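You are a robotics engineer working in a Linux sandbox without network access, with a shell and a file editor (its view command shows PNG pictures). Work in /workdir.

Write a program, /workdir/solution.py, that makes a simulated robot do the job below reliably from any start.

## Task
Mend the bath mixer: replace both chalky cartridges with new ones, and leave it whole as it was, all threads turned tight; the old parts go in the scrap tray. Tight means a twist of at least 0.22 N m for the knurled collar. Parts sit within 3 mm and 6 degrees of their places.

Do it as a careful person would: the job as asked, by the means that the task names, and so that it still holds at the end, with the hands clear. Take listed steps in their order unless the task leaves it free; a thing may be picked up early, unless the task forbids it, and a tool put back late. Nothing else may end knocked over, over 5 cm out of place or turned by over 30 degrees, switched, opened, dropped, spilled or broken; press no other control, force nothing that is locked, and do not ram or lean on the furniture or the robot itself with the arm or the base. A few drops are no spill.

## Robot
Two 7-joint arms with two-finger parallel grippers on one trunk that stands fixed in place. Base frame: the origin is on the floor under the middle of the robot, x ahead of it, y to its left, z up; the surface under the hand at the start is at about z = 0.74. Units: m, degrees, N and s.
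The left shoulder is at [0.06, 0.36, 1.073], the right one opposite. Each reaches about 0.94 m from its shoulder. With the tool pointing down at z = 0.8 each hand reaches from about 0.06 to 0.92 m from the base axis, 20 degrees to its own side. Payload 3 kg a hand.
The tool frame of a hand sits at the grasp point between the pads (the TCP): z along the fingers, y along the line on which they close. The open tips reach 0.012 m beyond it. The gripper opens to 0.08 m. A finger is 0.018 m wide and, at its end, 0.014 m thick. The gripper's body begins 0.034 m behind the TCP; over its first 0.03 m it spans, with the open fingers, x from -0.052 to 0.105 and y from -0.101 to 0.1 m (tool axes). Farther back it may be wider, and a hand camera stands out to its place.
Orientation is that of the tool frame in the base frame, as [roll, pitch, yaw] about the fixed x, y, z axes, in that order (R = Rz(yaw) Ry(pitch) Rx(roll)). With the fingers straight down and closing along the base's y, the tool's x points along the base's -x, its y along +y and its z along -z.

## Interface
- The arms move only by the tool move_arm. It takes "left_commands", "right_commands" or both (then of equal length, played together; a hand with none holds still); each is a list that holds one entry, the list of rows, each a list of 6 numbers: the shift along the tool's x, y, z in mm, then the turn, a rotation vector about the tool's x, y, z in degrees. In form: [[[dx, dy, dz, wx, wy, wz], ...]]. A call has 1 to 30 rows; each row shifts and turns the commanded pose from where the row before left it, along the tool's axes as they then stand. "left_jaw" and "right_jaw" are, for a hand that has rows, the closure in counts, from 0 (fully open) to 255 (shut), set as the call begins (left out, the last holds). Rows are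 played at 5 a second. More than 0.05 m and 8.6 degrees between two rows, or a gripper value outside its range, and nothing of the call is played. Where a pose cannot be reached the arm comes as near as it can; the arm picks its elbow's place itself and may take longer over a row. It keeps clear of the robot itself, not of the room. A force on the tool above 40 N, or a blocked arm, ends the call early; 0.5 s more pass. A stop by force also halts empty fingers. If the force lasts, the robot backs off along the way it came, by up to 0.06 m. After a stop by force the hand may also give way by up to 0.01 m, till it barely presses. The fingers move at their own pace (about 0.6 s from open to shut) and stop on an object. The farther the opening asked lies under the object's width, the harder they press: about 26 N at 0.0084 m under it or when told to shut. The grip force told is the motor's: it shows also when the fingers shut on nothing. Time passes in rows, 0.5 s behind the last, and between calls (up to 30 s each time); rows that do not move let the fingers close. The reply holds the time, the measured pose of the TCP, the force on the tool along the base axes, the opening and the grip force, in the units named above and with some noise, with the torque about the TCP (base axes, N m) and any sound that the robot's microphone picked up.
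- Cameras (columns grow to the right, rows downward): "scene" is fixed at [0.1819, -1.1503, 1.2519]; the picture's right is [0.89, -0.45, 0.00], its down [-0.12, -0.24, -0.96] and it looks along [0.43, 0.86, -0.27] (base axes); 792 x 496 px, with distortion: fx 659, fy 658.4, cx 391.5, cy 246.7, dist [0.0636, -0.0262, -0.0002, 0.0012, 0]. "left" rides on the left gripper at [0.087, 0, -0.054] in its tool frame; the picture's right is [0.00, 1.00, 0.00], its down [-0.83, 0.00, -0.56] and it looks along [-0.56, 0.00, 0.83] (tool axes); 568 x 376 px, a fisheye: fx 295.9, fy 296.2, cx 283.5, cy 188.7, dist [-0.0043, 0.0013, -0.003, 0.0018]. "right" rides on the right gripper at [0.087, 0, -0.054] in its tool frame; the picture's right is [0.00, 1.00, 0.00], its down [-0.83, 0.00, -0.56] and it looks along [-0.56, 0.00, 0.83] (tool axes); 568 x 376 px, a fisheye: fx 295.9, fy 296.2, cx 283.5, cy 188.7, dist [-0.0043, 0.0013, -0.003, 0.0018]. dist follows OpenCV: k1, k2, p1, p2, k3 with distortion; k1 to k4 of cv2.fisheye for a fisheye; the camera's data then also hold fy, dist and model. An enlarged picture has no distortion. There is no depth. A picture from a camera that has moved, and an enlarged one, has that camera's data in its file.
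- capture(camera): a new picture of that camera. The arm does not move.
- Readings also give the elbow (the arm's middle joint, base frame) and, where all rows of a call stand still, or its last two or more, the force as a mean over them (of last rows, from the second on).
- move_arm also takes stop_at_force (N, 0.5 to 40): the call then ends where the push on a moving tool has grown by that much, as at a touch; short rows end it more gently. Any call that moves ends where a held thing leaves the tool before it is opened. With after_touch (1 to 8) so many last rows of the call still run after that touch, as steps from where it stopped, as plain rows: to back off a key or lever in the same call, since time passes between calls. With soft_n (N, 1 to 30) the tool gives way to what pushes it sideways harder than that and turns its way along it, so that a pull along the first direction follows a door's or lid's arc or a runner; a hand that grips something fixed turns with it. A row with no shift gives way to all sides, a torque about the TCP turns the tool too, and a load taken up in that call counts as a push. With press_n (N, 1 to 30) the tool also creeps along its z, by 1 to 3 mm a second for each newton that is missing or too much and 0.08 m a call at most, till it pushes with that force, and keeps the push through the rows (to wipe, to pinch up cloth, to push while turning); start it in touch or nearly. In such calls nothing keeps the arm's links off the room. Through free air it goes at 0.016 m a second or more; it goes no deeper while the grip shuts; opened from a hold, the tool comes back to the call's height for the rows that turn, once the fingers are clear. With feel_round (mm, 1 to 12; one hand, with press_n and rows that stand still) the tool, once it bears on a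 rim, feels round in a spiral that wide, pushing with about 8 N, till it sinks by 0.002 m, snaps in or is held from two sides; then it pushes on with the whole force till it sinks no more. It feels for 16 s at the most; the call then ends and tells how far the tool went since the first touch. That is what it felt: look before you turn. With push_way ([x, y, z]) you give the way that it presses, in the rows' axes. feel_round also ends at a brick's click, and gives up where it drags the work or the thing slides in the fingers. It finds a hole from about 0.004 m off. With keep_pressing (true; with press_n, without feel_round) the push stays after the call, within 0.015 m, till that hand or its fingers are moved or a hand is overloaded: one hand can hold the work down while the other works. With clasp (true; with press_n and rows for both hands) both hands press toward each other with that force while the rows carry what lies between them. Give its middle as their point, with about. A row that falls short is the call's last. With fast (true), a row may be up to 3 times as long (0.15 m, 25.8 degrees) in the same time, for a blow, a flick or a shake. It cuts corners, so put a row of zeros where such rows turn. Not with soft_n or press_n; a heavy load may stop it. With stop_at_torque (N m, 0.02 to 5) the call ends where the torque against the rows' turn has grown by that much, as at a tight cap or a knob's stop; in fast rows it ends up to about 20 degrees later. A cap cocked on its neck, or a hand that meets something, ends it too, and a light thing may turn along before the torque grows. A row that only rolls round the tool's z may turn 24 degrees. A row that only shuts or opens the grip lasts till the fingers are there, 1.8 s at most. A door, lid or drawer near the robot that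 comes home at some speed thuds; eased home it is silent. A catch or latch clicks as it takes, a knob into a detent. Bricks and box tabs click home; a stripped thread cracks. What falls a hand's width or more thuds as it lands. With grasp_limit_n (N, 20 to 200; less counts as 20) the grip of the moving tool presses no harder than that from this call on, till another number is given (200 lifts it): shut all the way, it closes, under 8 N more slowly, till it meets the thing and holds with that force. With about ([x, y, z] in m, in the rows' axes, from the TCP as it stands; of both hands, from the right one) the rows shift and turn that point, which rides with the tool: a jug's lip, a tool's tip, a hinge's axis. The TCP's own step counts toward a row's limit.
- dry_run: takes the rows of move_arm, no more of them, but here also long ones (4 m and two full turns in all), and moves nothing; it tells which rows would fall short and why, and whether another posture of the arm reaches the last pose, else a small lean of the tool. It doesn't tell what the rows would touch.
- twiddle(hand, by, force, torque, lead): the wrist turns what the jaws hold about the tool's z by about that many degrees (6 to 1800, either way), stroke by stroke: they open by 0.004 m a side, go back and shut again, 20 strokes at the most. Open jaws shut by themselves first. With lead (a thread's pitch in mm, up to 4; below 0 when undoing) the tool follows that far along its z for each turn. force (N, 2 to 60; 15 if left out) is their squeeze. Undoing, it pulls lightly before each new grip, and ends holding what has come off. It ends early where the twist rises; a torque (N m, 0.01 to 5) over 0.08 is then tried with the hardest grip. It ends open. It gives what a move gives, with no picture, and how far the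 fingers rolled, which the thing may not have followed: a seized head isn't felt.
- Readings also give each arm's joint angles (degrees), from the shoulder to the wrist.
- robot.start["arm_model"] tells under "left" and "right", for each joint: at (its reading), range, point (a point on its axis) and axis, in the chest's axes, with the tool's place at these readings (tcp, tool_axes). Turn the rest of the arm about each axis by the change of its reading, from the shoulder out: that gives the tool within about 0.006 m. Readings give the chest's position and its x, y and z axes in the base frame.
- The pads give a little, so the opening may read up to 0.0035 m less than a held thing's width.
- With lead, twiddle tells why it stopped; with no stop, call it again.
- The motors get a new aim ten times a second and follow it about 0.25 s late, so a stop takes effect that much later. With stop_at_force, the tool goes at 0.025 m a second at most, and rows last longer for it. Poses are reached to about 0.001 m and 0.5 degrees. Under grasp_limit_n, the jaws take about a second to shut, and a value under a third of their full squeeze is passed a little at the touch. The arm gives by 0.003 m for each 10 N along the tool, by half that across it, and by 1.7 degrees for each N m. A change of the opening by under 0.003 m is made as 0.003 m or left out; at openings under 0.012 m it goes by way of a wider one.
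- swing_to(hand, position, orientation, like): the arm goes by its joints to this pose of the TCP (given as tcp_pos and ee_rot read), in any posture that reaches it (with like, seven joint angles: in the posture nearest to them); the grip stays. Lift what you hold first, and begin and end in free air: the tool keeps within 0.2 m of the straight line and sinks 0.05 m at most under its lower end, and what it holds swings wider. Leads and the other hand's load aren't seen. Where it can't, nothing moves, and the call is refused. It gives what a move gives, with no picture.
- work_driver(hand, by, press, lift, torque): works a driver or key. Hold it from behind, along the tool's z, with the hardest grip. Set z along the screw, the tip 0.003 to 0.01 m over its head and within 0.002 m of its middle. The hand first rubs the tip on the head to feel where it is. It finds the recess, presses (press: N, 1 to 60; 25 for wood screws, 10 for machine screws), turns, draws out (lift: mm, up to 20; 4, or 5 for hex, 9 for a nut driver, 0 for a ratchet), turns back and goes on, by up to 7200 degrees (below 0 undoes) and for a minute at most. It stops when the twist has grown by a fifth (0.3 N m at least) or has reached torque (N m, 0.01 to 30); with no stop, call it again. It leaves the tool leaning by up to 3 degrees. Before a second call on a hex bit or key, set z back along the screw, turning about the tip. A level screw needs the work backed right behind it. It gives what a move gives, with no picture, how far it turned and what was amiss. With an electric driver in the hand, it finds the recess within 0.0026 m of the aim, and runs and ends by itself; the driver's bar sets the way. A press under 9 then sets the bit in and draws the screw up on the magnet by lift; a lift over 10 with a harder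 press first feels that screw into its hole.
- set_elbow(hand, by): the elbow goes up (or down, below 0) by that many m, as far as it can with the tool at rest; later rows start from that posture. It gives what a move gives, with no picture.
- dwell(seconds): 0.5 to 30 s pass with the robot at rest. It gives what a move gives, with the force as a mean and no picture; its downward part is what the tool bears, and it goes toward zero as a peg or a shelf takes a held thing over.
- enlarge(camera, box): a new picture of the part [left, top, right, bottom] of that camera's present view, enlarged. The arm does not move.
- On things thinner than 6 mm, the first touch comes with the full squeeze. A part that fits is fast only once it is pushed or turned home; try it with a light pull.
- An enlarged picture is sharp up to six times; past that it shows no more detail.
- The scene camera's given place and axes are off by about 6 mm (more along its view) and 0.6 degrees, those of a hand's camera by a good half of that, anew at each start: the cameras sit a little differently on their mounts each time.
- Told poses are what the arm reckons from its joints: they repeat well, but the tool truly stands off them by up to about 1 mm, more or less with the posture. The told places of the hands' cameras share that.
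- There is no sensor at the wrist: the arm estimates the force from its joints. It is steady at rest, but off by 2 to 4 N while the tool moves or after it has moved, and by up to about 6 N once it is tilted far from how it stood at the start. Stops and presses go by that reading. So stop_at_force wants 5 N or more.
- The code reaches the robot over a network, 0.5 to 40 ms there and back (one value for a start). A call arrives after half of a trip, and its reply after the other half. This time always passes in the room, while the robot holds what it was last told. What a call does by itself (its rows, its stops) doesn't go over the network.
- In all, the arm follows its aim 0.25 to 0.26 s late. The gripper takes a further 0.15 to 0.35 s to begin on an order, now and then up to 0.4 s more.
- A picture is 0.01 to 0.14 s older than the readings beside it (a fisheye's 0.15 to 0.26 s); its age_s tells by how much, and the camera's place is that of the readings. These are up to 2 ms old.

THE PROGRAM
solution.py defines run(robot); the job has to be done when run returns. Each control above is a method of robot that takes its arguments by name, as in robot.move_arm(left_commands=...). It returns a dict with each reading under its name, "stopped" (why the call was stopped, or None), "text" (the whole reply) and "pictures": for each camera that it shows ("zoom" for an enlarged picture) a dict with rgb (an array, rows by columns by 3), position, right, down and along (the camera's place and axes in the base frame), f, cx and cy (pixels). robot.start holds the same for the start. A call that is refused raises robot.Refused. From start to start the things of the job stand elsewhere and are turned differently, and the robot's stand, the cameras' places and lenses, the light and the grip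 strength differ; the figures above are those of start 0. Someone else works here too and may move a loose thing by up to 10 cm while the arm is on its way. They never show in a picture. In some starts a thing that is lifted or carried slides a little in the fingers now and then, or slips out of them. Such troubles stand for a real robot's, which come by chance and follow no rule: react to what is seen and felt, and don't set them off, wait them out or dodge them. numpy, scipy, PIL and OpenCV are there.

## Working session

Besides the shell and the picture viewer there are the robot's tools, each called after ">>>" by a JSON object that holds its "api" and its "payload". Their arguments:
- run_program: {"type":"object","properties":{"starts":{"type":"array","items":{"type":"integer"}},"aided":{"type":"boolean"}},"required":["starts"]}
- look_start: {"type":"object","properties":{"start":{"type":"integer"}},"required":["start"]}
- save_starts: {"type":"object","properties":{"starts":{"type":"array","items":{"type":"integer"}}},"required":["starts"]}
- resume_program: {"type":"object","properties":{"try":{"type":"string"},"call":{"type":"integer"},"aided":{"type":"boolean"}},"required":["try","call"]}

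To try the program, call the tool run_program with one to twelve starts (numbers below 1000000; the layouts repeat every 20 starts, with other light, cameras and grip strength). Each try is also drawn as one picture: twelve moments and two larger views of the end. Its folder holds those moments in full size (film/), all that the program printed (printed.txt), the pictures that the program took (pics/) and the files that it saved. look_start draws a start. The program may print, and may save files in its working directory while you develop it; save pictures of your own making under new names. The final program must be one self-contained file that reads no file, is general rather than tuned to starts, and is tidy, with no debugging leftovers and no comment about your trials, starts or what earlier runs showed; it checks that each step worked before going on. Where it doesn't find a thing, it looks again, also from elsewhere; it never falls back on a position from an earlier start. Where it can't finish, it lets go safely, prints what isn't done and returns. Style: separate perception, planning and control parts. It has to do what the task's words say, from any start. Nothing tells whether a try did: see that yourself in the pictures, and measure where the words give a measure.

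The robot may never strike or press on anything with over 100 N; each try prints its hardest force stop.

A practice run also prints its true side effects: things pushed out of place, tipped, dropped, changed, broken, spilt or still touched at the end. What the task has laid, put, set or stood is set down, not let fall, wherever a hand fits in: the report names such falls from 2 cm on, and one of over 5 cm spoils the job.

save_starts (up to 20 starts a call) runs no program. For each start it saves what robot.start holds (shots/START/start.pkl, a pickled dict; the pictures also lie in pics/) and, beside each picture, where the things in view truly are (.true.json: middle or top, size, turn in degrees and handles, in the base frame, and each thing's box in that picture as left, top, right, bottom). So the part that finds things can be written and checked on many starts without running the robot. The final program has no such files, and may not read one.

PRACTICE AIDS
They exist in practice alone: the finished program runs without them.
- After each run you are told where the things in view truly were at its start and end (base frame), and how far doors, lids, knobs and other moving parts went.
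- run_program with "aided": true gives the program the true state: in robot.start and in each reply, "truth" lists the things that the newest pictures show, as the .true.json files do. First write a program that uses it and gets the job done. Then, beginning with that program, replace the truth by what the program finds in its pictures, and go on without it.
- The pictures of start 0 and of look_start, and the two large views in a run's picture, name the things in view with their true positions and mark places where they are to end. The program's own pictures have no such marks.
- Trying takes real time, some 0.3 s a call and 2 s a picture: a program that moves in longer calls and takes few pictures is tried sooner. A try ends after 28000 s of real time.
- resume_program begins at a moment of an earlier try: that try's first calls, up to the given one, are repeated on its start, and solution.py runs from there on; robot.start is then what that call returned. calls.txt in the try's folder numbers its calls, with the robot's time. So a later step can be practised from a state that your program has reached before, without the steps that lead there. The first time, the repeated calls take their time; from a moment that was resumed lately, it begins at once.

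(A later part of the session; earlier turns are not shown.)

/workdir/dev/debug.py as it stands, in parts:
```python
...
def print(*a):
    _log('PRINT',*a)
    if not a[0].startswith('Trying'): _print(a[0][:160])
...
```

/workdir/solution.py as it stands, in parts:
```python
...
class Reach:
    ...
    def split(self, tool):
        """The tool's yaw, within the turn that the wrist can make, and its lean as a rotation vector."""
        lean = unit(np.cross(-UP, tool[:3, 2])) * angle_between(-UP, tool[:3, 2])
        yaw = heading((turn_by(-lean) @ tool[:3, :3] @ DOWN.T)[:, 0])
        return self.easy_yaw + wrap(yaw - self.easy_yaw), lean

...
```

>>> {"api": "run_program", "payload": {"starts": [624,647,662,689,700,733]}}

```text
start 624: the program ran to its end; ended at 1617 s after 708 calls; force stops 0; side effects: none; picture: runs/055_start624/film.png
truly, at the start (base frame, m): brass cartridge middle [0.795, 0.141, 0.772], turned 57.0 degrees; hot tap handle middle [0.73, 0.145, 0.863], turned -90.0 degrees; brass cartridge middle [0.602, 0.247, 0.772], turned -115.0 degrees; cold tap handle middle [0.73, -0.005, 0.863], turned -90.0 degrees; knurled collar middle [0.73, 0.145, 0.821], turned -90.0 degrees; knurled collar middle [0.73, -0.005, 0.821], turned -90.0 degrees; chalky cartridge middle [0.73, 0.145, 0.832], turned -90.0 degrees; chalky cartridge middle [0.73, -0.005, 0.832], turned -90.0 degrees; scrap tray top [0.735, -0.216, 0.744], turned -75.0 degrees; spares block middle [0.74, 0.34, 0.749], turned -90.0 degrees; scrap tray middle [0.735, -0.216, 0.752], turned -75.0 degrees; leaflet middle [0.955, 0.17, 0.873], turned -94.0 degrees
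truly, at the end (base frame, m): brass cartridge middle [0.73, -0.005, 0.832], turned 57.0 degrees; hot tap handle middle [0.73, 0.145, 0.862], turned -90.0 degrees; brass cartridge middle [0.729, 0.146, 0.832], turned -116.0 degrees; cold tap handle middle [0.729, -0.004, 0.862], turned -90.0 degrees; knurled collar middle [0.73, 0.145, 0.821], turned -43.0 degrees; knurled collar middle [0.73, -0.005, 0.821], turned -152.0 degrees; chalky cartridge middle [0.713, -0.222, 0.776], turned -121.0 degrees; chalky cartridge middle [0.762, -0.21, 0.776], turned -90.0 degrees; scrap tray top [0.736, -0.216, 0.744], turned -75.0 degrees
The mixer is mended.

start 647: the program ran to its end; ended at 1635 s after 756 calls; force stops 0; side effects: none; picture: runs/055_start647/film.png
truly, at the start (base frame, m): brass cartridge middle [0.78, 0.091, 0.772], turned 80.0 degrees; hot tap handle middle [0.68, 0.195, 0.863], turned -90.0 degrees; brass cartridge middle [0.574, 0.156, 0.772], turned 94.0 degrees; cold tap handle middle [0.68, 0.045, 0.863], turned -90.0 degrees; knurled collar middle [0.68, 0.195, 0.821], turned -90.0 degrees; knurled collar middle [0.68, 0.045, 0.821], turned -90.0 degrees; chalky cartridge middle [0.68, 0.195, 0.832], turned -90.0 degrees; chalky cartridge middle [0.68, 0.045, 0.832], turned -90.0 degrees; scrap tray top [0.609, -0.093, 0.744], turned -96.0 degrees; scrap tray middle [0.609, -0.093, 0.752], turned -96.0 degrees; spares block middle [0.69, 0.39, 0.749], turned -90.0 degrees
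truly, at the end (base frame, m): brass cartridge middle [0.68, 0.045, 0.832], turned 80.0 degrees; hot tap handle middle [0.68, 0.195, 0.862], turned -90.0 degrees; brass cartridge middle [0.68, 0.195, 0.832], turned -170.0 degrees; cold tap handle middle [0.68, 0.045, 0.862], turned -90.0 degrees; knurled collar middle [0.68, 0.195, 0.821], turned -53.0 degrees; knurled collar middle [0.68, 0.045, 0.821], turned -88.0 degrees; chalky cartridge middle [0.634, -0.096, 0.776], turned -90.0 degrees; chalky cartridge middle [0.587, -0.091, 0.776], turned -90.0 degrees; scrap tray top [0.61, -0.094, 0.744], turned -96.0 degrees; spares block middle [0.69, 0.39, 0.749], turned -90.0 degrees
Trying again, as the cold collar slipped out.
Trying again, as the new cartridge slipped out.
The mixer is mended.

start 662: the program ran to its end; ended at 1502 s after 691 calls; force stops 0; side effects: none; picture: runs/055_start662/film.png
truly, at the start (base frame, m): brass cartridge middle [0.619, 0.128, 0.772], turned 16.0 degrees; hot tap handle middle [0.78, 0.095, 0.863], turned -90.0 degrees; brass cartridge middle [0.736, 0.2, 0.772], turned -11.0 degrees; cold tap handle middle [0.78, -0.055, 0.863], turned -90.0 degrees; knurled collar middle [0.78, 0.095, 0.821], turned -90.0 degrees; knurled collar middle [0.78, -0.055, 0.821], turned -90.0 degrees; chalky cartridge middle [0.78, 0.095, 0.832], turned -90.0 degrees; chalky cartridge middle [0.78, -0.055, 0.832], turned -90.0 degrees; scrap tray top [0.636, -0.25, 0.744], turned -109.0 degrees; spares block middle [0.79, 0.29, 0.749], turned -90.0 degrees; scrap tray middle [0.636, -0.25, 0.752], turned -109.0 degrees
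truly, at the end (base frame, m): brass cartridge middle [0.78, -0.054, 0.832], turned 14.0 degrees; hot tap handle middle [0.78, 0.095, 0.862], turned -90.0 degrees; brass cartridge middle [0.78, 0.095, 0.832], turned 7.0 degrees; cold tap handle middle [0.78, -0.054, 0.862], turned -90.0 degrees; knurled collar middle [0.78, 0.095, 0.821], turned -53.0 degrees; knurled collar middle [0.78, -0.055, 0.821], turned -173.0 degrees; chalky cartridge middle [0.622, -0.221, 0.776], turned -120.0 degrees; chalky cartridge middle [0.662, -0.256, 0.776], turned -90.0 degrees; scrap tray top [0.636, -0.25, 0.744], turned -109.0 degrees; scrap tray middle [0.636, -0.25, 0.752], turned -109.0 degrees
The mixer is mended.

start 689: the program ran to its end; ended at 1527 s after 678 calls; force stops 0; side effects: none; picture: runs/055_start689/film.png
truly, at the start (base frame, m): brass cartridge middle [0.825, 0.276, 0.772], turned 78.0 degrees; hot tap handle middle [0.68, 0.095, 0.863], turned -90.0 degrees; brass cartridge middle [0.795, 0.161, 0.772], turned -139.0 degrees; cold tap handle middle [0.68, -0.055, 0.863], turned -90.0 degrees; knurled collar middle [0.68, 0.095, 0.821], turned -90.0 degrees; knurled collar middle [0.68, -0.055, 0.821], turned -90.0 degrees; chalky cartridge middle [0.68, 0.095, 0.832], turned -90.0 degrees; chalky cartridge middle [0.68, -0.055, 0.832], turned -90.0 degrees; scrap tray top [0.754, -0.243, 0.744], turned -112.0 degrees; scrap tray middle [0.754, -0.243, 0.752], turned -112.0 degrees; spares block middle [0.69, 0.29, 0.749], turned -90.0 degrees
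truly, at the end (base frame, m): brass cartridge middle [0.68, 0.095, 0.832], turned 78.0 degrees; hot tap handle middle [0.68, 0.096, 0.862], turned -90.0 degrees; brass cartridge middle [0.68, -0.055, 0.832], turned -139.0 degrees; cold tap handle middle [0.68, -0.054, 0.862], turned -90.0 degrees; knurled collar middle [0.68, 0.095, 0.821], turned -54.0 degrees; knurled collar middle [0.68, -0.055, 0.821], turned -111.0 degrees; chalky cartridge middle [0.777, -0.252, 0.776], turned -90.0 degrees; chalky cartridge middle [0.73, -0.233, 0.776], turned -90.0 degrees; scrap tray top [0.755, -0.242, 0.744], turned -112.0 degrees; spares block middle [0.69, 0.29, 0.749], turned -90.0 degrees
The mixer is mended.

start 700: the program ran to its end; ended at 1511 s after 681 calls; force stops 0; side effects: none; picture: runs/055_start700/film.png
truly, at the start (base frame, m): brass cartridge middle [0.798, 0.093, 0.772], turned -29.0 degrees; hot tap handle middle [0.73, 0.045, 0.863], turned -90.0 degrees; brass cartridge middle [0.69, 0.336, 0.772], turned 35.0 degrees; cold tap handle middle [0.73, -0.105, 0.863], turned -90.0 degrees; knurled collar middle [0.73, 0.045, 0.821], turned -90.0 degrees; knurled collar middle [0.73, -0.105, 0.821], turned -90.0 degrees; chalky cartridge middle [0.73, 0.045, 0.832], turned -90.0 degrees; chalky cartridge middle [0.73, -0.105, 0.832], turned -90.0 degrees; scrap tray top [0.852, -0.303, 0.744], turned -62.0 degrees; spares block middle [0.74, 0.24, 0.749], turned -90.0 degrees; scrap tray middle [0.852, -0.303, 0.752], turned -62.0 degrees
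truly, at the end (base frame, m): brass cartridge middle [0.73, -0.105, 0.832], turned -64.0 degrees; hot tap handle middle [0.73, 0.045, 0.862], turned -90.0 degrees; brass cartridge middle [0.73, 0.045, 0.832], turned 35.0 degrees; cold tap handle middle [0.729, -0.105, 0.862], turned -90.0 degrees; knurled collar middle [0.73, 0.045, 0.821], turned -35.0 degrees; knurled collar middle [0.73, -0.105, 0.821], turned -88.0 degrees; chalky cartridge middle [0.843, -0.281, 0.776], turned -15.0 degrees; chalky cartridge middle [0.827, -0.31, 0.776], turned -75.0 degrees; scrap tray top [0.853, -0.304, 0.744], turned -62.0 degrees
Trying again, as the spot for the old hot cartridge is no longer fit.
The mixer is mended.

start 733: the program ran to its end; ended at 1514 s after 707 calls; force stops 0; side effects: none; picture: runs/055_start733/film.png
truly, at the start (base frame, m): brass cartridge middle [0.793, 0.163, 0.772], turned -7.0 degrees; hot tap handle middle [0.68, 0.095, 0.863], turned -90.0 degrees; brass cartridge middle [0.584, 0.246, 0.772], turned -62.0 degrees; cold tap handle middle [0.68, -0.055, 0.863], turned -90.0 degrees; knurled collar middle [0.68, 0.095, 0.821], turned -90.0 degrees; knurled collar middle [0.68, -0.055, 0.821], turned -90.0 degrees; chalky cartridge middle [0.68, 0.095, 0.832], turned -90.0 degrees; chalky cartridge middle [0.68, -0.055, 0.832], turned -90.0 degrees; scrap tray top [0.607, -0.216, 0.744], turned -54.0 degrees; spares block middle [0.69, 0.29, 0.749], turned -90.0 degrees; scrap tray middle [0.607, -0.216, 0.752], turned -54.0 degrees
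truly, at the end (base frame, m): brass cartridge middle [0.68, -0.056, 0.832], turned -9.0 degrees; hot tap handle middle [0.68, 0.095, 0.862], turned -90.0 degrees; brass cartridge middle [0.68, 0.095, 0.832], turned -60.0 degrees; cold tap handle middle [0.68, -0.055, 0.862], turned -90.0 degrees; knurled collar middle [0.68, 0.095, 0.821], turned -50.0 degrees; knurled collar middle [0.68, -0.055, 0.821], turned -105.0 degrees; chalky cartridge middle [0.594, -0.198, 0.776], turned -135.0 degrees; chalky cartridge middle [0.623, -0.24, 0.776], turned -135.0 degrees; scrap tray top [0.608, -0.216, 0.744], turned -54.0 degrees; scrap tray middle [0.608, -0.216, 0.752], turned -54.0 degrees; spares block middle [0.69, 0.29, 0.749], turned -90.0 degrees
Trying again, as the cold handle has gone.
The mixer is mended.
```

>>> {"api": "run_program", "payload": {"starts": [741,768,795,816,838,859]}}

```text
start 741: the program ran to its end; ended at 1494 s after 715 calls; force stops 0; side effects: none; picture: runs/056_start741/film.png
truly, at the start (base frame, m): brass cartridge middle [0.608, 0.287, 0.772], turned -14.0 degrees; hot tap handle middle [0.68, 0.145, 0.863], turned -90.0 degrees; brass cartridge middle [0.661, 0.44, 0.772], turned 134.0 degrees; cold tap handle middle [0.68, -0.005, 0.863], turned -90.0 degrees; knurled collar middle [0.68, 0.145, 0.821], turned -90.0 degrees; knurled collar middle [0.68, -0.005, 0.821], turned -90.0 degrees; chalky cartridge middle [0.68, 0.145, 0.832], turned -90.0 degrees; chalky cartridge middle [0.68, -0.005, 0.832], turned -90.0 degrees; scrap tray top [0.553, -0.214, 0.744], turned -120.0 degrees; spares block middle [0.69, 0.34, 0.749], turned -90.0 degrees
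truly, at the end (base frame, m): brass cartridge middle [0.68, -0.005, 0.832], turned 169.0 degrees; hot tap handle middle [0.68, 0.145, 0.862], turned -90.0 degrees; brass cartridge middle [0.68, 0.145, 0.832], turned 133.0 degrees; cold tap handle middle [0.68, -0.005, 0.862], turned -90.0 degrees; knurled collar middle [0.68, 0.145, 0.821], turned -50.0 degrees; knurled collar middle [0.68, -0.005, 0.821], turned -111.0 degrees; chalky cartridge middle [0.566, -0.191, 0.776], turned -45.0 degrees; chalky cartridge middle [0.544, -0.232, 0.776], turned -30.0 degrees; scrap tray top [0.553, -0.214, 0.744], turned -120.0 degrees; scrap tray middle [0.553, -0.214, 0.752], turned -120.0 degrees; spares block middle [0.69, 0.34, 0.749], turned -90.0 degrees
Trying again, as the new cartridge slipped out.
The mixer is mended.

start 768: the program ran to its end; ended at 1634 s after 773 calls; force stops 0; side effects: none; picture: runs/056_start768/film.png
truly, at the start (base frame, m): brass cartridge middle [0.788, 0.329, 0.772], turned -139.0 degrees; hot tap handle middle [0.68, 0.095, 0.863], turned -90.0 degrees; brass cartridge middle [0.567, 0.133, 0.772], turned 142.0 degrees; cold tap handle middle [0.68, -0.055, 0.863], turned -90.0 degrees; knurled collar middle [0.68, 0.095, 0.821], turned -90.0 degrees; knurled collar middle [0.68, -0.055, 0.821], turned -90.0 degrees; chalky cartridge middle [0.68, 0.095, 0.832], turned -90.0 degrees; chalky cartridge middle [0.68, -0.055, 0.832], turned -90.0 degrees; scrap tray top [0.619, -0.312, 0.744], turned -96.0 degrees; scrap tray middle [0.619, -0.312, 0.752], turned -96.0 degrees; spares block middle [0.69, 0.29, 0.749], turned -90.0 degrees
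truly, at the end (base frame, m): brass cartridge middle [0.68, 0.095, 0.832], turned -140.0 degrees; hot tap handle middle [0.68, 0.095, 0.862], turned -90.0 degrees; brass cartridge middle [0.68, -0.055, 0.832], turned 172.0 degrees; cold tap handle middle [0.68, -0.055, 0.862], turned -90.0 degrees; knurled collar middle [0.68, 0.095, 0.821], turned -37.0 degrees; knurled collar middle [0.68, -0.055, 0.821], turned -118.0 degrees; chalky cartridge middle [0.595, -0.309, 0.776], turned 107.0 degrees; chalky cartridge middle [0.64, -0.314, 0.776], turned -90.0 degrees; scrap tray top [0.619, -0.312, 0.744], turned -96.0 degrees; scrap tray middle [0.619, -0.312, 0.752], turned -96.0 degrees; spares block middle [0.69, 0.29, 0.749], turned -90.0 degrees
Trying again, as the old hot cartridge slipped out.
The mixer is mended.

start 795: the program ran to its end; ended at 1533 s after 698 calls; force stops 0; side effects: none; picture: runs/056_start795/film.png
truly, at the start (base frame, m): brass cartridge middle [0.754, -0.007, 0.772], turned -9.0 degrees; hot tap handle middle [0.68, 0.045, 0.863], turned -90.0 degrees; brass cartridge middle [0.592, 0.208, 0.772], turned -28.0 degrees; cold tap handle middle [0.68, -0.105, 0.863], turned -90.0 degrees; knurled collar middle [0.68, 0.045, 0.821], turned -90.0 degrees; knurled collar middle [0.68, -0.105, 0.821], turned -90.0 degrees; chalky cartridge middle [0.68, 0.045, 0.832], turned -90.0 degrees; chalky cartridge middle [0.68, -0.105, 0.832], turned -90.0 degrees; scrap tray top [0.68, -0.273, 0.744], turned -110.0 degrees; scrap tray middle [0.68, -0.273, 0.752], turned -110.0 degrees; spares block middle [0.69, 0.24, 0.749], turned -90.0 degrees
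truly, at the end (base frame, m): brass cartridge middle [0.68, -0.105, 0.832], turned -10.0 degrees; hot tap handle middle [0.68, 0.046, 0.862], turned -179.0 degrees; brass cartridge middle [0.679, 0.046, 0.832], turned -29.0 degrees; cold tap handle middle [0.68, -0.105, 0.862], turned -90.0 degrees; knurled collar middle [0.68, 0.045, 0.821], turned -36.0 degrees; knurled collar middle [0.68, -0.105, 0.821], turned -112.0 degrees; chalky cartridge middle [0.659, -0.266, 0.776], turned -89.0 degrees; chalky cartridge middle [0.699, -0.287, 0.776], turned -89.0 degrees; scrap tray top [0.681, -0.273, 0.744], turned -110.0 degrees; scrap tray middle [0.681, -0.273, 0.752], turned -110.0 degrees
Trying again, as the hot handle has gone.
The mixer is mended.

start 816: the program ran to its end; ended at 1608 s after 751 calls; force stops 0; side effects: none; picture: runs/056_start816/film.png
truly, at the start (base frame, m): brass cartridge middle [0.596, 0.315, 0.772], turned -54.0 degrees; hot tap handle middle [0.68, -0.005, 0.863], turned -90.0 degrees; brass cartridge middle [0.581, 0.059, 0.772], turned 128.0 degrees; cold tap handle middle [0.68, -0.155, 0.863], turned -90.0 degrees; knurled collar middle [0.68, -0.005, 0.821], turned -90.0 degrees; knurled collar middle [0.68, -0.155, 0.821], turned -90.0 degrees; chalky cartridge middle [0.68, -0.005, 0.832], turned -90.0 degrees; chalky cartridge middle [0.68, -0.155, 0.832], turned -90.0 degrees; scrap tray top [0.623, -0.357, 0.744], turned -112.0 degrees; scrap tray middle [0.623, -0.357, 0.752], turned -112.0 degrees; spares block middle [0.69, 0.19, 0.749], turned -90.0 degrees
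truly, at the end (base frame, m): brass cartridge middle [0.68, -0.005, 0.832], turned -109.0 degrees; hot tap handle middle [0.681, -0.004, 0.862], turned -90.0 degrees; brass cartridge middle [0.68, -0.155, 0.832], turned -145.0 degrees; cold tap handle middle [0.681, -0.154, 0.862], turned -92.0 degrees; knurled collar middle [0.68, -0.005, 0.821], turned -104.0 degrees; knurled collar middle [0.68, -0.155, 0.821], turned -95.0 degrees; chalky cartridge middle [0.6, -0.349, 0.776], turned -90.0 degrees; chalky cartridge middle [0.647, -0.369, 0.776], turned -90.0 degrees; scrap tray top [0.624, -0.357, 0.744], turned -112.0 degrees; scrap tray middle [0.624, -0.357, 0.752], turned -112.0 degrees
Trying again, as the hot collar slipped out.
Trying again, as the new cartridge slipped out.
Trying again, as the hot collar slipped out.
The mixer is mended.

start 838: the program ran to its end; ended at 1543 s after 733 calls; force stops 0; side effects: none; picture: runs/056_start838/film.png
truly, at the start (base frame, m): brass cartridge middle [0.616, -0.003, 0.772], turned -19.0 degrees; hot tap handle middle [0.68, 0.045, 0.863], turned -90.0 degrees; brass cartridge middle [0.577, 0.087, 0.772], turned -24.0 degrees; cold tap handle middle [0.68, -0.105, 0.863], turned -90.0 degrees; knurled collar middle [0.68, 0.045, 0.821], turned -90.0 degrees; knurled collar middle [0.68, -0.105, 0.821], turned -90.0 degrees; chalky cartridge middle [0.68, 0.045, 0.832], turned -90.0 degrees; chalky cartridge middle [0.68, -0.105, 0.832], turned -90.0 degrees; scrap tray top [0.634, -0.305, 0.744], turned -116.0 degrees; scrap tray middle [0.634, -0.305, 0.752], turned -116.0 degrees; spares block middle [0.69, 0.24, 0.749], turned -90.0 degrees; leaflet middle [0.88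, -0.143, 0.873], turned -89.0 degrees
truly, at the end (base frame, m): brass cartridge middle [0.68, -0.105, 0.832], turned -106.0 degrees; hot tap handle middle [0.681, 0.045, 0.862], turned -90.0 degrees; brass cartridge middle [0.68, 0.045, 0.832], turned 6.0 degrees; cold tap handle middle [0.68, -0.105, 0.862], turned -90.0 degrees; knurled collar middle [0.68, 0.045, 0.821], turned -37.0 degrees; knurled collar middle [0.68, -0.105, 0.821], turned -114.0 degrees; chalky cartridge middle [0.646, -0.283, 0.776], turned -30.0 degrees; chalky cartridge middle [0.623, -0.333, 0.776], turned -29.0 degrees; scrap tray top [0.635, -0.305, 0.744], turned -116.0 degrees; scrap tray middle [0.635, -0.305, 0.752], turned -116.0 degrees
Trying again, as the cold handle does not show in the fingers.
The mixer is mended.

start 859: the program ran to its end; ended at 1554 s after 762 calls; force stops 0; side effects: none; picture: runs/056_start859/film.png
truly, at the start (base frame, m): brass cartridge middle [0.565, 0.186, 0.772], turned 114.0 degrees; hot tap handle middle [0.68, 0.195, 0.863], turned -90.0 degrees; brass cartridge middle [0.767, 0.263, 0.772], turned 2.0 degrees; cold tap handle middle [0.68, 0.045, 0.863], turned -90.0 degrees; knurled collar middle [0.68, 0.195, 0.821], turned -90.0 degrees; knurled collar middle [0.68, 0.045, 0.821], turned -90.0 degrees; chalky cartridge middle [0.68, 0.195, 0.832], turned -90.0 degrees; chalky cartridge middle [0.68, 0.045, 0.832], turned -90.0 degrees; scrap tray top [0.649, -0.144, 0.744], turned -56.0 degrees; scrap tray middle [0.649, -0.144, 0.752], turned -56.0 degrees; spares block middle [0.69, 0.39, 0.749], turned -90.0 degrees
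truly, at the end (base frame, m): brass cartridge middle [0.68, 0.046, 0.832], turned 144.0 degrees; hot tap handle middle [0.68, 0.196, 0.862], turned -90.0 degrees; brass cartridge middle [0.68, 0.195, 0.832], turned 2.0 degrees; cold tap handle middle [0.679, 0.046, 0.862], turned -90.0 degrees; knurled collar middle [0.68, 0.195, 0.821], turned 77.0 degrees; knurled collar middle [0.68, 0.045, 0.821], turned 90.0 degrees; chalky cartridge middle [0.658, -0.11, 0.776], turned -90.0 degrees; chalky cartridge middle [0.626, -0.154, 0.776], turned -75.0 degrees; scrap tray top [0.649, -0.145, 0.744], turned -56.0 degrees; spares block middle [0.69, 0.39, 0.749], turned -90.0 degrees
Trying again, as the cold collar has gone.
The mixer is mended.
```

```bash
cd /workdir && md5sum solution.py final_055.py runs/055_start624/solution.py runs/056_start859/solution.py && grep -h "slipped" runs/05[56]_*/printed.txt | wc -l && grep -l "slipped" runs/05[56]_*/printed.txt && python3 - <<'EOF'
import glob,os,cv2,numpy as np
fs=sorted(glob.glob('/workdir/runs/056_start795/pics/*zoom.png'),key=lambda f:int(os.path.basename(f).split('_')[0]))
def redness(f):
    i=cv2.imread(f).astype(int); return ((i[...,2]>1.8*i[...,1])&(i[...,2]>1.8*i[...,0])&(i[...,2]>90)).mean()
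first=max(fs[:30],key=redness); last=max(fs[-8:],key=redness); print(first,last)
top=np.hstack([cv2.resize(cv2.imread(f),(480,480)) for f in (first,last)])
film=cv2.imread('/workdir/runs/056_start795/film.png')[600:]
film=cv2.resize(film,(960,int(film.shape[0]*960/film.shape[1])))
cv2.imwrite('/workdir/tmp/a.png',np.vstack([top,film]))
EOF
```

```text
f28f24c3dab23f9e7343d624dc4d4987  solution.py
f28f24c3dab23f9e7343d624dc4d4987  final_055.py
f28f24c3dab23f9e7343d624dc4d4987  runs/055_start624/solution.py
f28f24c3dab23f9e7343d624dc4d4987  runs/056_start859/solution.py
7
runs/055_start647/printed.txt
runs/056_start741/printed.txt
runs/056_start768/printed.txt
runs/056_start816/printed.txt
/workdir/runs/056_start795/pics/063_zoom.png /workdir/runs/056_start795/pics/743_zoom.png
```

View /workdir/tmp/a.png

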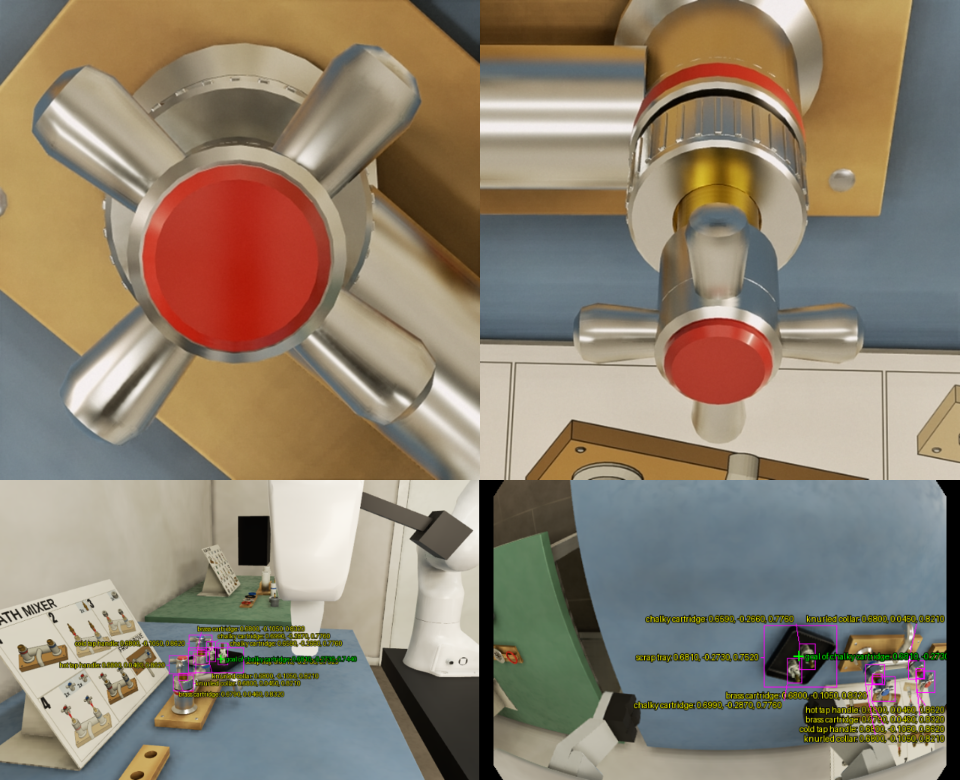

